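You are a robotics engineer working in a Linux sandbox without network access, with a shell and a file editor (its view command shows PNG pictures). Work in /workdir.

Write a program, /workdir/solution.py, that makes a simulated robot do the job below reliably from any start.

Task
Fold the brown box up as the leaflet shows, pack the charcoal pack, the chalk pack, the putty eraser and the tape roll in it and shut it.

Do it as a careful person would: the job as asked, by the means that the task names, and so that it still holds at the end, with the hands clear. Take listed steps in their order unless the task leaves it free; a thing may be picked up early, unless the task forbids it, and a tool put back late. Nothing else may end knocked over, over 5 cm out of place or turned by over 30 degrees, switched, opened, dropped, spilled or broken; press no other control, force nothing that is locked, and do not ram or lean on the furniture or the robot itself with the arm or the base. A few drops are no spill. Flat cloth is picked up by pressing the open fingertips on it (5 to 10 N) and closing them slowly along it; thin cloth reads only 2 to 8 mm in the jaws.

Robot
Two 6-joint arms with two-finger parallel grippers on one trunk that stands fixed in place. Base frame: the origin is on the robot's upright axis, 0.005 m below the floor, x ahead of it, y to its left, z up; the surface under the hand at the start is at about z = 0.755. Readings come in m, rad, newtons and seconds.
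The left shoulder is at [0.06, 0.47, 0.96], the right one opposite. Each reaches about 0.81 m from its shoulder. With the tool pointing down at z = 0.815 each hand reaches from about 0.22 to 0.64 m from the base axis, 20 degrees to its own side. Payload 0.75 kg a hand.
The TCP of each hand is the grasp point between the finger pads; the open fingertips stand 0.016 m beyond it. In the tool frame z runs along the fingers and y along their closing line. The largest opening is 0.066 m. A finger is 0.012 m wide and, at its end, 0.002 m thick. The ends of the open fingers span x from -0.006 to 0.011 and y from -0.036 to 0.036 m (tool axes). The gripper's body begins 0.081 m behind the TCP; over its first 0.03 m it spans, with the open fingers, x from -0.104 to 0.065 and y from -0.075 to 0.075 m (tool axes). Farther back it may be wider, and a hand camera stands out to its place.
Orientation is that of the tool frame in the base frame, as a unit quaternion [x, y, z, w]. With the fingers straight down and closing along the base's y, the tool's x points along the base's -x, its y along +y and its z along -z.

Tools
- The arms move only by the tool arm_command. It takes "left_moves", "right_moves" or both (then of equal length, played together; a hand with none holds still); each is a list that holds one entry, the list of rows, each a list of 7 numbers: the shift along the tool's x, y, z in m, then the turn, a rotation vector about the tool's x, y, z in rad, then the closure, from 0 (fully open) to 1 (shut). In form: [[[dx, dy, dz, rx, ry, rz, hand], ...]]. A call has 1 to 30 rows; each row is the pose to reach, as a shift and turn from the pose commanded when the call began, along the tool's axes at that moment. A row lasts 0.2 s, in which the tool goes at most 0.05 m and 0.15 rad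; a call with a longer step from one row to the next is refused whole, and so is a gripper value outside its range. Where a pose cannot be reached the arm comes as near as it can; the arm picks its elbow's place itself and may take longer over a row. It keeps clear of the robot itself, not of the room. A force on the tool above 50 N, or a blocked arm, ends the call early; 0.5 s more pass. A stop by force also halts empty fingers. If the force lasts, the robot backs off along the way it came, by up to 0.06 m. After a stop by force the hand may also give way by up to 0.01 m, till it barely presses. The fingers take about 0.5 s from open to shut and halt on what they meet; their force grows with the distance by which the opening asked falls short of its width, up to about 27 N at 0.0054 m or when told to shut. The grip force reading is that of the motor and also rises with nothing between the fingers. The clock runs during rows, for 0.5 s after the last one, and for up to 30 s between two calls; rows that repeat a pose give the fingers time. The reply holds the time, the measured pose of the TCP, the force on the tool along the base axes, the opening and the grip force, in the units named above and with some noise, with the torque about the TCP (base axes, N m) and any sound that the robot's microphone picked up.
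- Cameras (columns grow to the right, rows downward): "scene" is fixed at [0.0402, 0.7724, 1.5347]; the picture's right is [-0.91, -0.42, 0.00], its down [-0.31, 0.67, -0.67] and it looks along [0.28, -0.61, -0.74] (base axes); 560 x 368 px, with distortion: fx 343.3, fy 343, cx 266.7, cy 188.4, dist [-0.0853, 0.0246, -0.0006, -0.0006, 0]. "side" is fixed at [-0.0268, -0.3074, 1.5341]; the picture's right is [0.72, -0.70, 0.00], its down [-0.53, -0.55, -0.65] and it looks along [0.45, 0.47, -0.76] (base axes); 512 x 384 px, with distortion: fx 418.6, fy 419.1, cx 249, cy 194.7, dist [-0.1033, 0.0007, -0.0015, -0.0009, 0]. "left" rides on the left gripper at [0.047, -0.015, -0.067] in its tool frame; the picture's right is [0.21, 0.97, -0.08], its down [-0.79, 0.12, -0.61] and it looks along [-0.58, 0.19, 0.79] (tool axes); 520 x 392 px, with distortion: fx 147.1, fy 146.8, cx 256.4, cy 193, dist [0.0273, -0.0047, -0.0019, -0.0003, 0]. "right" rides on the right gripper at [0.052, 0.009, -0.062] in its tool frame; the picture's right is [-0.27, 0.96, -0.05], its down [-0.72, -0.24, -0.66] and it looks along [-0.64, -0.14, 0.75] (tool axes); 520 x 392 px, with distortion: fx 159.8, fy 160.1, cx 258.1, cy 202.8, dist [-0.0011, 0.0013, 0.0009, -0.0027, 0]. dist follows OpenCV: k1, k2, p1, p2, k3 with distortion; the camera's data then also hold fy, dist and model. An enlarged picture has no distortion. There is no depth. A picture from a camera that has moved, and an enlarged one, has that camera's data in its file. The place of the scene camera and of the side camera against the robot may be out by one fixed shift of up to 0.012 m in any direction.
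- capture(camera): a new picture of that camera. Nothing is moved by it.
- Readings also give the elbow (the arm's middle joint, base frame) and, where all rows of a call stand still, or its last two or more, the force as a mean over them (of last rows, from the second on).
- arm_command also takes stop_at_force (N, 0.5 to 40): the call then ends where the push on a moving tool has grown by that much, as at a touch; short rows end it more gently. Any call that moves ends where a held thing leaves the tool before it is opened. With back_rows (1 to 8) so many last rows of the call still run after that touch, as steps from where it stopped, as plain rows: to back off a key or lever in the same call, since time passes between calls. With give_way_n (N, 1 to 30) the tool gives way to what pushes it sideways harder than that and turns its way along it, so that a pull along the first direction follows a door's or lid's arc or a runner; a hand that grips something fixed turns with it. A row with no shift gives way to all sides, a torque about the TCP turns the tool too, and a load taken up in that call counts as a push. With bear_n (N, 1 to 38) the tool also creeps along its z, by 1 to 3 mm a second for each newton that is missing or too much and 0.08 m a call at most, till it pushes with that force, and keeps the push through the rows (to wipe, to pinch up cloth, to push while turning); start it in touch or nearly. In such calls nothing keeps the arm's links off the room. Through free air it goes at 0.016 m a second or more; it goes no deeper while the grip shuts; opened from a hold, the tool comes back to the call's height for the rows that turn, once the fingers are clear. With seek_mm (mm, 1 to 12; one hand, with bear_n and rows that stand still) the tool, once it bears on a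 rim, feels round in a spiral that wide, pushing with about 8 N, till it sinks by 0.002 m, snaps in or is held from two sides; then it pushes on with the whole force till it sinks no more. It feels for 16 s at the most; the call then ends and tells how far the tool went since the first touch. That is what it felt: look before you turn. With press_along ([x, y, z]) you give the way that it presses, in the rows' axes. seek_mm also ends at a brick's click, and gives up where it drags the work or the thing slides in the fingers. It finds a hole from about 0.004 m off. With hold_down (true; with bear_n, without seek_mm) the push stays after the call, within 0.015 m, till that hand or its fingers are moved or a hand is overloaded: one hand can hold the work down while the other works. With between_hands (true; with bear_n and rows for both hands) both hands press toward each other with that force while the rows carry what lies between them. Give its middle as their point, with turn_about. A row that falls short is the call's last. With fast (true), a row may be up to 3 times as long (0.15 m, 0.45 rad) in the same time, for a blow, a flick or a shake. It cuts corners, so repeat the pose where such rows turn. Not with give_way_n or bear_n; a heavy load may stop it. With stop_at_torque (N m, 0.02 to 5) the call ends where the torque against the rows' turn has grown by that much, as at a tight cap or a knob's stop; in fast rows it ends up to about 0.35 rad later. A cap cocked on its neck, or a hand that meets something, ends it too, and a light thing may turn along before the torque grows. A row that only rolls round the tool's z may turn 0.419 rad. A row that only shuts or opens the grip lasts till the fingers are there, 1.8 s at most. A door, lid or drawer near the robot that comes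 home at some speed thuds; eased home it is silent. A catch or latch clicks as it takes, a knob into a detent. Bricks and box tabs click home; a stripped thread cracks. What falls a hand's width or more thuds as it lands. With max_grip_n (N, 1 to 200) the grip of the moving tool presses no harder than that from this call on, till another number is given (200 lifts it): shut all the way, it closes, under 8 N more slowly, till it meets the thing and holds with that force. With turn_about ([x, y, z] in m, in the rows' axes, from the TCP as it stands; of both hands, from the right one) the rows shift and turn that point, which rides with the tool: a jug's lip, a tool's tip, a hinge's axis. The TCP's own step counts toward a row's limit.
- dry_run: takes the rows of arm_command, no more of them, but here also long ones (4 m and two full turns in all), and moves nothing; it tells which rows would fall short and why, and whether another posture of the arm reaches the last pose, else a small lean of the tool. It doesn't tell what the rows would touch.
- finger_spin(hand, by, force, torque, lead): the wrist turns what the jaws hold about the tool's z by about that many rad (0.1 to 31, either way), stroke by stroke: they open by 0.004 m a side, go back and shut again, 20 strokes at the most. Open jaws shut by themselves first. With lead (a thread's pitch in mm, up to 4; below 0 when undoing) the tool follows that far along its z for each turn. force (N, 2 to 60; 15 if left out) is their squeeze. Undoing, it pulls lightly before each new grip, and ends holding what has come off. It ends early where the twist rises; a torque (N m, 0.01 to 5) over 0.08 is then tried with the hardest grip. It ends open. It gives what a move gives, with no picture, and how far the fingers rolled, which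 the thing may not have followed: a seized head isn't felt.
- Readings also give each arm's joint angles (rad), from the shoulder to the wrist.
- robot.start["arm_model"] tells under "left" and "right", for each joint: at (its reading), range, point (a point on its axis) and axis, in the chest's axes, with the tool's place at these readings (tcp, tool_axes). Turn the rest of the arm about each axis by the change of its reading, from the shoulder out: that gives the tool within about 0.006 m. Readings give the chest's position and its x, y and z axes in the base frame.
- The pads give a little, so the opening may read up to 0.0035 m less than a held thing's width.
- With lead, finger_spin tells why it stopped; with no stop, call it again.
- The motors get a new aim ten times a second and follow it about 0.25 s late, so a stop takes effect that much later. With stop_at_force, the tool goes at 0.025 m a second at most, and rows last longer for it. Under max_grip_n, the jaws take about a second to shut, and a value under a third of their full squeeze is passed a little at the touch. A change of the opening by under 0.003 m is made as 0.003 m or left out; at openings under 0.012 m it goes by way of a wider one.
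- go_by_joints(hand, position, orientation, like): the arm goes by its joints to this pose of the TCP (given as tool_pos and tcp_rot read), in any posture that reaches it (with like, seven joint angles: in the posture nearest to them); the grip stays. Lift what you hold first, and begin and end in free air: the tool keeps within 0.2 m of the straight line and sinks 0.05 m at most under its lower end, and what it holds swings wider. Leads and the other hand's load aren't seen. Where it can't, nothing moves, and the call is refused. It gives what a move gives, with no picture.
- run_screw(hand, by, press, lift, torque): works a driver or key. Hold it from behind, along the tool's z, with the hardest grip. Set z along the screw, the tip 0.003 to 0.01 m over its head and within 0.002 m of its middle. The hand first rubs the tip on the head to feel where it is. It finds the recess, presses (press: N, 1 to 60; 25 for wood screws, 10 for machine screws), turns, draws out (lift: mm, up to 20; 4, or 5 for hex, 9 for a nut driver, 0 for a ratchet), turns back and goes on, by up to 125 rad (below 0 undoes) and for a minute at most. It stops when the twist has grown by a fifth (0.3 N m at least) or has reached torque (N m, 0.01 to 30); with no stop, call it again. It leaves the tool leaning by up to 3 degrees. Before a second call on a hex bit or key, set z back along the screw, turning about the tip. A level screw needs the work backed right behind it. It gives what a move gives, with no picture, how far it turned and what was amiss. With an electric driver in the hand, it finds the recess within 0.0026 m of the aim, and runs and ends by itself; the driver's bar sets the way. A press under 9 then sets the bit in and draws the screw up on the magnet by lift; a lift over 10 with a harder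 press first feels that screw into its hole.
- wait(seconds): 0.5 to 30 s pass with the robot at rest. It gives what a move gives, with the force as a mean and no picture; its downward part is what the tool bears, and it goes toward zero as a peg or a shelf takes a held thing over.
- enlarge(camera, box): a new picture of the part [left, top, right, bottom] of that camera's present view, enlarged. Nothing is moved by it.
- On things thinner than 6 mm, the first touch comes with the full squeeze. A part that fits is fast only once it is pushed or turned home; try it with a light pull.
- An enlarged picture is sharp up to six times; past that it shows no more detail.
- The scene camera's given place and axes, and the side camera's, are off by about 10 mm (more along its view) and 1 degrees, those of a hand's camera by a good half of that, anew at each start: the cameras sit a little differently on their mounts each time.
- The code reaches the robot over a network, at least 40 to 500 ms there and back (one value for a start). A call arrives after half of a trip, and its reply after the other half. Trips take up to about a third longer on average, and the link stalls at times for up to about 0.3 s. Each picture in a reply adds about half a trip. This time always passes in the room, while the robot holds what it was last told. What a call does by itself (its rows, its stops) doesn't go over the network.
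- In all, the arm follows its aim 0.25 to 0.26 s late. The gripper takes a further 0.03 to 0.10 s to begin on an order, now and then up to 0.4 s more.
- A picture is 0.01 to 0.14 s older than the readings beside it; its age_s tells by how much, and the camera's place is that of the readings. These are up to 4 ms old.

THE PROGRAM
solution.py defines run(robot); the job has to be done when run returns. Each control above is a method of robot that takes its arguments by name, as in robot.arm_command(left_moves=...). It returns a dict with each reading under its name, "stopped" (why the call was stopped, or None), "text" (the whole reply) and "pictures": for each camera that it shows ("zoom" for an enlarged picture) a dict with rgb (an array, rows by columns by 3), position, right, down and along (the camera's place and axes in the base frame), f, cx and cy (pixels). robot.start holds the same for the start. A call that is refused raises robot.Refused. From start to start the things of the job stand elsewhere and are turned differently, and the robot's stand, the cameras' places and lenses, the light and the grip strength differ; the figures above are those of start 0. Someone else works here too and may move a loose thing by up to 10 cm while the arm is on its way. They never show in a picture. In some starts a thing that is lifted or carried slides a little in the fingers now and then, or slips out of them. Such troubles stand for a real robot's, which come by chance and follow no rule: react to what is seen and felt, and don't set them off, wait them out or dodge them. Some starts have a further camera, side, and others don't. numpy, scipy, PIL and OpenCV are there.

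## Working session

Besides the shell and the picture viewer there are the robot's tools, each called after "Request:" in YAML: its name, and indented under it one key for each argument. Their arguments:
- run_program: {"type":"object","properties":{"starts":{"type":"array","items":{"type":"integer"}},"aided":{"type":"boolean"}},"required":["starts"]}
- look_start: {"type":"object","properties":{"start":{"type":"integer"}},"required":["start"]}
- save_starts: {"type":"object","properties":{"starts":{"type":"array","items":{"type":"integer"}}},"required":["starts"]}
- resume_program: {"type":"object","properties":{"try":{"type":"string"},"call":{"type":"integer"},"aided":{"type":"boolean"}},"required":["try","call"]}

Start 0 reads:
time_s: 0.0
left_tool_pos: [0.3115, 0.1697, 1.0776]
left_tcp_rot: [0.0, 1.0, 0.005, -0.003]
left_ft_force: [-0.3, -0.1, -1.0]
left_moment: [-0.03, -0.01, -0.01]
left_opening: 0.0659
left_grip_force: 0.1
left_joint angles: [0.874, 0.122, 0.0, 1.36, 0.0, 1.674, 0.873]
left_elbow: [0.1208, 0.3972, 1.2512]
right_tool_pos: [0.3245, -0.1424, 1.0224]
right_tcp_rot: [0.0, 1.0, -0.005, -0.002]
right_ft_force: [-0.4, 0.8, -0.1]
right_moment: [0.04, 0.02, -0.01]
right_opening: 0.0659
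right_grip_force: 0.1
right_joint angles: [0.892, 0.22, 0.0, 1.408, -0.002, 1.524, 0.892]
right_elbow: [0.1379, -0.3741, 1.2401]
chest position: [-0.0, 0.0001, 0.96]
chest axes: [[1.0, 0.0, 0.0], [0.0, 1.0, 0.0], [0.0, 0.0, 1.0]]
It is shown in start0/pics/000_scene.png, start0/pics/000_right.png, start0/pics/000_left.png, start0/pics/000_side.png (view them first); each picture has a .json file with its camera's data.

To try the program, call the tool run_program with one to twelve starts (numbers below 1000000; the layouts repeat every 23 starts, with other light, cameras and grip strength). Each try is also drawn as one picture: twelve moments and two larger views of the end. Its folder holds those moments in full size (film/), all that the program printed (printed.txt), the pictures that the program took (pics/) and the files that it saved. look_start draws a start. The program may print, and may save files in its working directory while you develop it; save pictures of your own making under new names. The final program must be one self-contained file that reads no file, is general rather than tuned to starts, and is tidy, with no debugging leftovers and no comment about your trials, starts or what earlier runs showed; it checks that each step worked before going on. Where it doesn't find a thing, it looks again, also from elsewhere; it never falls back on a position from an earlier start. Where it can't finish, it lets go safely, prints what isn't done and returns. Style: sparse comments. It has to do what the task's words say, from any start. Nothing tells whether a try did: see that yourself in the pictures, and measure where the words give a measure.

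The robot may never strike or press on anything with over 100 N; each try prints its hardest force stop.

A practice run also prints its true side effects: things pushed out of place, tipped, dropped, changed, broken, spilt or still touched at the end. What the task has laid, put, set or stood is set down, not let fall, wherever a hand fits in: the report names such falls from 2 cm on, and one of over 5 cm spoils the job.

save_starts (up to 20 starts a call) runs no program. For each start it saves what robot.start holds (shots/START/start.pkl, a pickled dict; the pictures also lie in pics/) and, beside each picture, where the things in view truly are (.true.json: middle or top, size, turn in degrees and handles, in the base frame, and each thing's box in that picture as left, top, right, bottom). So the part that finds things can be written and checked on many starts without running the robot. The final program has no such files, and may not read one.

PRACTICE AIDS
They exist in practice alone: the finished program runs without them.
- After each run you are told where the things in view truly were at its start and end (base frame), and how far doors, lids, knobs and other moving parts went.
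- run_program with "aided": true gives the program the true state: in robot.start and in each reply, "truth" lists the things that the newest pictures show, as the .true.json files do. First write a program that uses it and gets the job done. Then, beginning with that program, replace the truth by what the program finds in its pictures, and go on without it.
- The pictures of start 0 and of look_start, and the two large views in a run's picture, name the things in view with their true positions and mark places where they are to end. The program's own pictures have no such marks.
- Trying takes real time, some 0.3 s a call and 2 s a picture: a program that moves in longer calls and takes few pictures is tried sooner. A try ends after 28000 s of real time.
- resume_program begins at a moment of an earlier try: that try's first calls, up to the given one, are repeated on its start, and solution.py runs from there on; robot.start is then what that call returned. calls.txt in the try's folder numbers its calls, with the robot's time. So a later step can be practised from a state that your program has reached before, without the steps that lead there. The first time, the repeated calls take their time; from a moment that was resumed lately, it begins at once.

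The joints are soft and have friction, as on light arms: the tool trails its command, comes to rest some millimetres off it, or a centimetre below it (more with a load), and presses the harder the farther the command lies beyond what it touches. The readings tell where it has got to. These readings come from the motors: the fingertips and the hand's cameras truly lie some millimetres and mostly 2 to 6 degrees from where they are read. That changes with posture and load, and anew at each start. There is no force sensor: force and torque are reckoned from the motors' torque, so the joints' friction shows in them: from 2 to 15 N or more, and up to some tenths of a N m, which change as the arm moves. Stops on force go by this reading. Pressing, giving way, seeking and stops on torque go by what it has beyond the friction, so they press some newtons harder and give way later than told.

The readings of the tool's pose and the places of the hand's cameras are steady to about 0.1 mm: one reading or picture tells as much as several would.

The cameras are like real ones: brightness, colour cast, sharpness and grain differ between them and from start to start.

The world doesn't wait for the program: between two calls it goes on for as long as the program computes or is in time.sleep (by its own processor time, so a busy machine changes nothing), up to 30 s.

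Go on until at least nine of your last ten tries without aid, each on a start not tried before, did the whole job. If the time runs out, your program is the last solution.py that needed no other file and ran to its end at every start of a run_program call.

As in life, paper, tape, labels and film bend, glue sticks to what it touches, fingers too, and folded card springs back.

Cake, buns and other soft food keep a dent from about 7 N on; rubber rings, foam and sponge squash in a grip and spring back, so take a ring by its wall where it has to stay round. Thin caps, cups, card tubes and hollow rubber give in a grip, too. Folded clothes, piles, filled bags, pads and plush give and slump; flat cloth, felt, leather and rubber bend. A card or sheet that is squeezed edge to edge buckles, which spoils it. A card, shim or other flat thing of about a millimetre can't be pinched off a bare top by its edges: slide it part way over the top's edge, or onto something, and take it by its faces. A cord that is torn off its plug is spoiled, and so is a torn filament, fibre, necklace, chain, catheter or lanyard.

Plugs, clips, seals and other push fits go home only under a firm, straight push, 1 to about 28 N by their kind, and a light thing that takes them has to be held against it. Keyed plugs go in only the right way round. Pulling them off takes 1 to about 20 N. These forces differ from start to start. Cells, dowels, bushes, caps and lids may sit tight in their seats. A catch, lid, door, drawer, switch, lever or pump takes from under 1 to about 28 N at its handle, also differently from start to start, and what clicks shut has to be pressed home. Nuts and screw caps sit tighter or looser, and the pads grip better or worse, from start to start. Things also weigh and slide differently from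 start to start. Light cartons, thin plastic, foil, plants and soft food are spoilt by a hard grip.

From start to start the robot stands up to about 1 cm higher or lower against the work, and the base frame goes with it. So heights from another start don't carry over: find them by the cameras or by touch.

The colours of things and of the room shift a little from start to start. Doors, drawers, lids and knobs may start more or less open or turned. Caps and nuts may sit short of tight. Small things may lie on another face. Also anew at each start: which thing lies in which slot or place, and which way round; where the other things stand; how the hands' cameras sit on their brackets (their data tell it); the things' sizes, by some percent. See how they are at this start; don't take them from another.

```bash
cd /workdir; ls -laR . | head -50; for f in start0/pics/*.json; do echo $f; cat $f; echo; done; nproc; free -g; python3 -c "import numpy, scipy, cv2, PIL; print(numpy.__version__, scipy.__version__, cv2.__version__, PIL.__version__)"; python3 --version; pip list 2>/dev/null
```

```text
.:
total 16
drwxr-xr-x  4 agent agent 4096 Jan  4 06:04 .
drwxr-xr-x 22 root  root  4096 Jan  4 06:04 ..
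drwxr-xr-x  2 agent agent 4096 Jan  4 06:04 pics
drwxr-xr-x  3 agent agent 4096 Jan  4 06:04 start0

./pics:
total 8
drwxr-xr-x 2 agent agent 4096 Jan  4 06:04 .
drwxr-xr-x 4 agent agent 4096 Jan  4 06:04 ..

./start0:
total 12
drwxr-xr-x 3 agent agent 4096 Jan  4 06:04 .
drwxr-xr-x 4 agent agent 4096 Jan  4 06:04 ..
drwxr-xr-x 2 agent agent 4096 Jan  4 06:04 pics

./start0/pics:
total 1340
drwxr-xr-x 2 agent agent   4096 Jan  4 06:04 .
drwxr-xr-x 3 agent agent   4096 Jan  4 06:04 ..
-rw-r--r-- 1 agent agent    278 Jan  1  1970 000_left.json
-rw-r--r-- 1 agent agent 344837 Jan  1  1970 000_left.png
-rw-r--r-- 1 agent agent    278 Jan  1  1970 000_right.json
-rw-r--r-- 1 agent agent 351042 Jan  1  1970 000_right.png
-rw-r--r-- 1 agent agent    279 Jan  1  1970 000_scene.json
-rw-r--r-- 1 agent agent 346115 Jan  1  1970 000_scene.png
-rw-r--r-- 1 agent agent    280 Jan  1  1970 000_side.json
-rw-r--r-- 1 agent agent 296078 Jan  1  1970 000_side.png
start0/pics/000_left.json
{"position": [0.2644, 0.1533, 1.1444], "right": [-0.2076, 0.9733, 0.0975], "down": [0.7902, 0.1081, 0.6032], "along": [0.5766, 0.2023, -0.7916], "f": 147.1, "cx": 256.4, "cy": 193.0, "fy": 146.8, "dist": [0.0273, -0.0047, -0.0019, -0.0003, 0], "model": "radial", "age_s": 0.023}
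start0/pics/000_right.json
{"position": [0.2738, -0.1333, 1.0827], "right": [0.2733, 0.961, 0.0409], "down": [0.7201, -0.2326, 0.6538], "along": [0.6378, -0.1493, -0.7556], "f": 159.8, "cx": 258.1, "cy": 202.8, "fy": 160.1, "dist": [-0.0011, 0.0013, 0.0009, -0.0027, 0], "model": "radial", "age_s": 0.047}
start0/pics/000_scene.json
{"position": [0.0402, 0.7724, 1.5347], "right": [-0.9074, -0.4203, 0.0], "down": [-0.3119, 0.6734, -0.6703], "along": [0.2817, -0.6082, -0.7421], "f": 343.3, "cx": 266.7, "cy": 188.4, "fy": 343.0, "dist": [-0.0853, 0.0246, -0.0006, -0.0006, 0], "model": "radial", "age_s": 0.034}
start0/pics/000_side.json
{"position": [-0.0268, -0.3074, 1.5341], "right": [0.7186, -0.6954, 0.0], "down": [-0.5296, -0.5472, -0.6482], "along": [0.4507, 0.4658, -0.7615], "f": 418.6, "cx": 249.0, "cy": 194.7, "fy": 419.1, "dist": [-0.1033, 0.0007, -0.0015, -0.0009, 0], "model": "radial", "age_s": 0.026}
2
               total        used        free      shared  buff/cache   available
Mem:               3           0           3           0           0           3
Swap:              0           0           0
2.3.5 1.16.1 4.12.0 12.3.0
Python 3.13.15
```

View /workdir/start0/pics/000_scene.png

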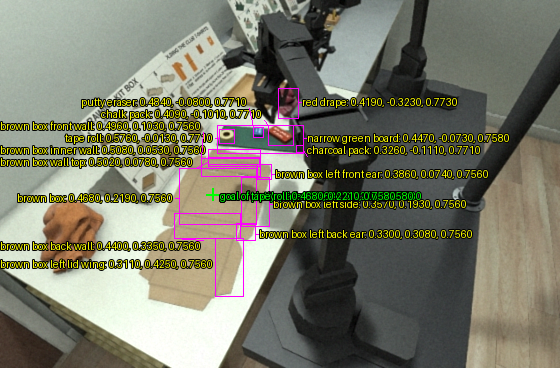

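View /workdir/start0/pics/000_side.png

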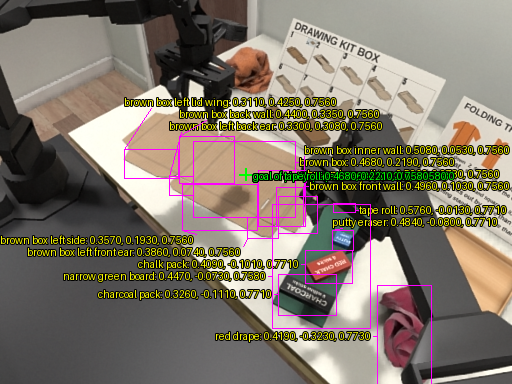

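View /workdir/start0/pics/000_left.png

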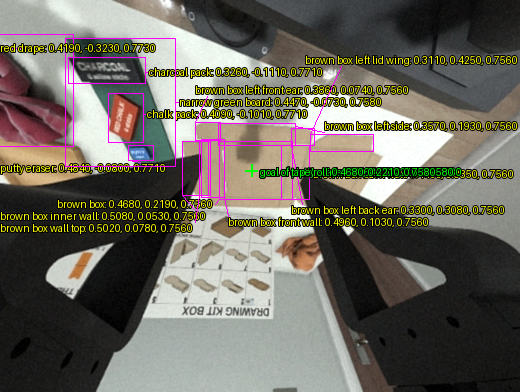

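View /workdir/start0/pics/000_right.png

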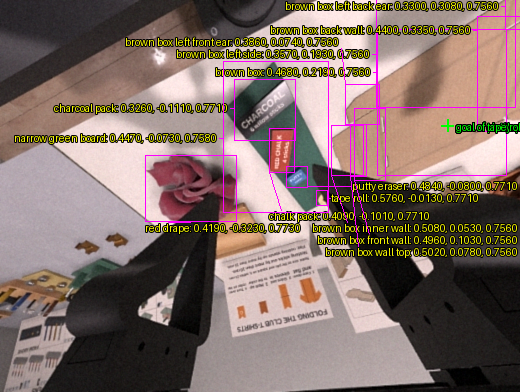

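Request:
save_starts:
  starts: [0,1,2,3,4,5,6,7,8,9,10,11,12,13,14,15,16,17,18,19]

```text
shots/0: start.pkl, pics/000_scene.true.json, pics/000_right.true.json, pics/000_left.true.json, pics/000_side.true.json
shots/1: start.pkl, pics/000_scene.true.json, pics/000_right.true.json, pics/000_left.true.json, pics/000_side.true.json
shots/2: start.pkl, pics/000_scene.true.json, pics/000_right.true.json, pics/000_left.true.json, pics/000_side.true.json
shots/3: start.pkl, pics/000_scene.true.json, pics/000_right.true.json, pics/000_left.true.json, pics/000_side.true.json
shots/4: start.pkl, pics/000_scene.true.json, pics/000_right.true.json, pics/000_left.true.json, pics/000_side.true.json
shots/5: start.pkl, pics/000_scene.true.json, pics/000_right.true.json, pics/000_left.true.json, pics/000_side.true.json
shots/6: start.pkl, pics/000_scene.true.json, pics/000_right.true.json, pics/000_left.true.json, pics/000_side.true.json
shots/7: start.pkl, pics/000_scene.true.json, pics/000_right.true.json, pics/000_left.true.json, pics/000_side.true.json
shots/8: start.pkl, pics/000_scene.true.json, pics/000_right.true.json, pics/000_left.true.json, pics/000_side.true.json
shots/9: start.pkl, pics/000_scene.true.json, pics/000_right.true.json, pics/000_left.true.json, pics/000_side.true.json
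shots/10: start.pkl, pics/000_scene.true.json, pics/000_right.true.json, pics/000_left.true.json, pics/000_side.true.json
shots/11: start.pkl, pics/000_scene.true.json, pics/000_right.true.json, pics/000_left.true.json, pics/000_side.true.json
shots/12: start.pkl, pics/000_scene.true.json, pics/000_right.true.json, pics/000_left.true.json, pics/000_side.true.json
shots/13: start.pkl, pics/000_scene.true.json, pics/000_right.true.json, pics/000_left.true.json, pics/000_side.true.json
shots/14: start.pkl, pics/000_scene.true.json, pics/000_right.true.json, pics/000_left.true.json, pics/000_side.true.json
shots/15: start.pkl, pics/000_scene.true.json, pics/000_right.true.json, pics/000_left.true.json, pics/000_side.true.json
shots/16: start.pkl, pics/000_scene.true.json, pics/000_right.true.json, pics/000_left.true.json, pics/000_side.true.json
shots/17: start.pkl, pics/000_scene.true.json, pics/000_right.true.json, pics/000_left.true.json, pics/000_side.true.json
shots/18: start.pkl, pics/000_scene.true.json, pics/000_right.true.json, pics/000_left.true.json, pics/000_side.true.json
shots/19: start.pkl, pics/000_scene.true.json, pics/000_right.true.json, pics/000_left.true.json, pics/000_side.true.json
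```

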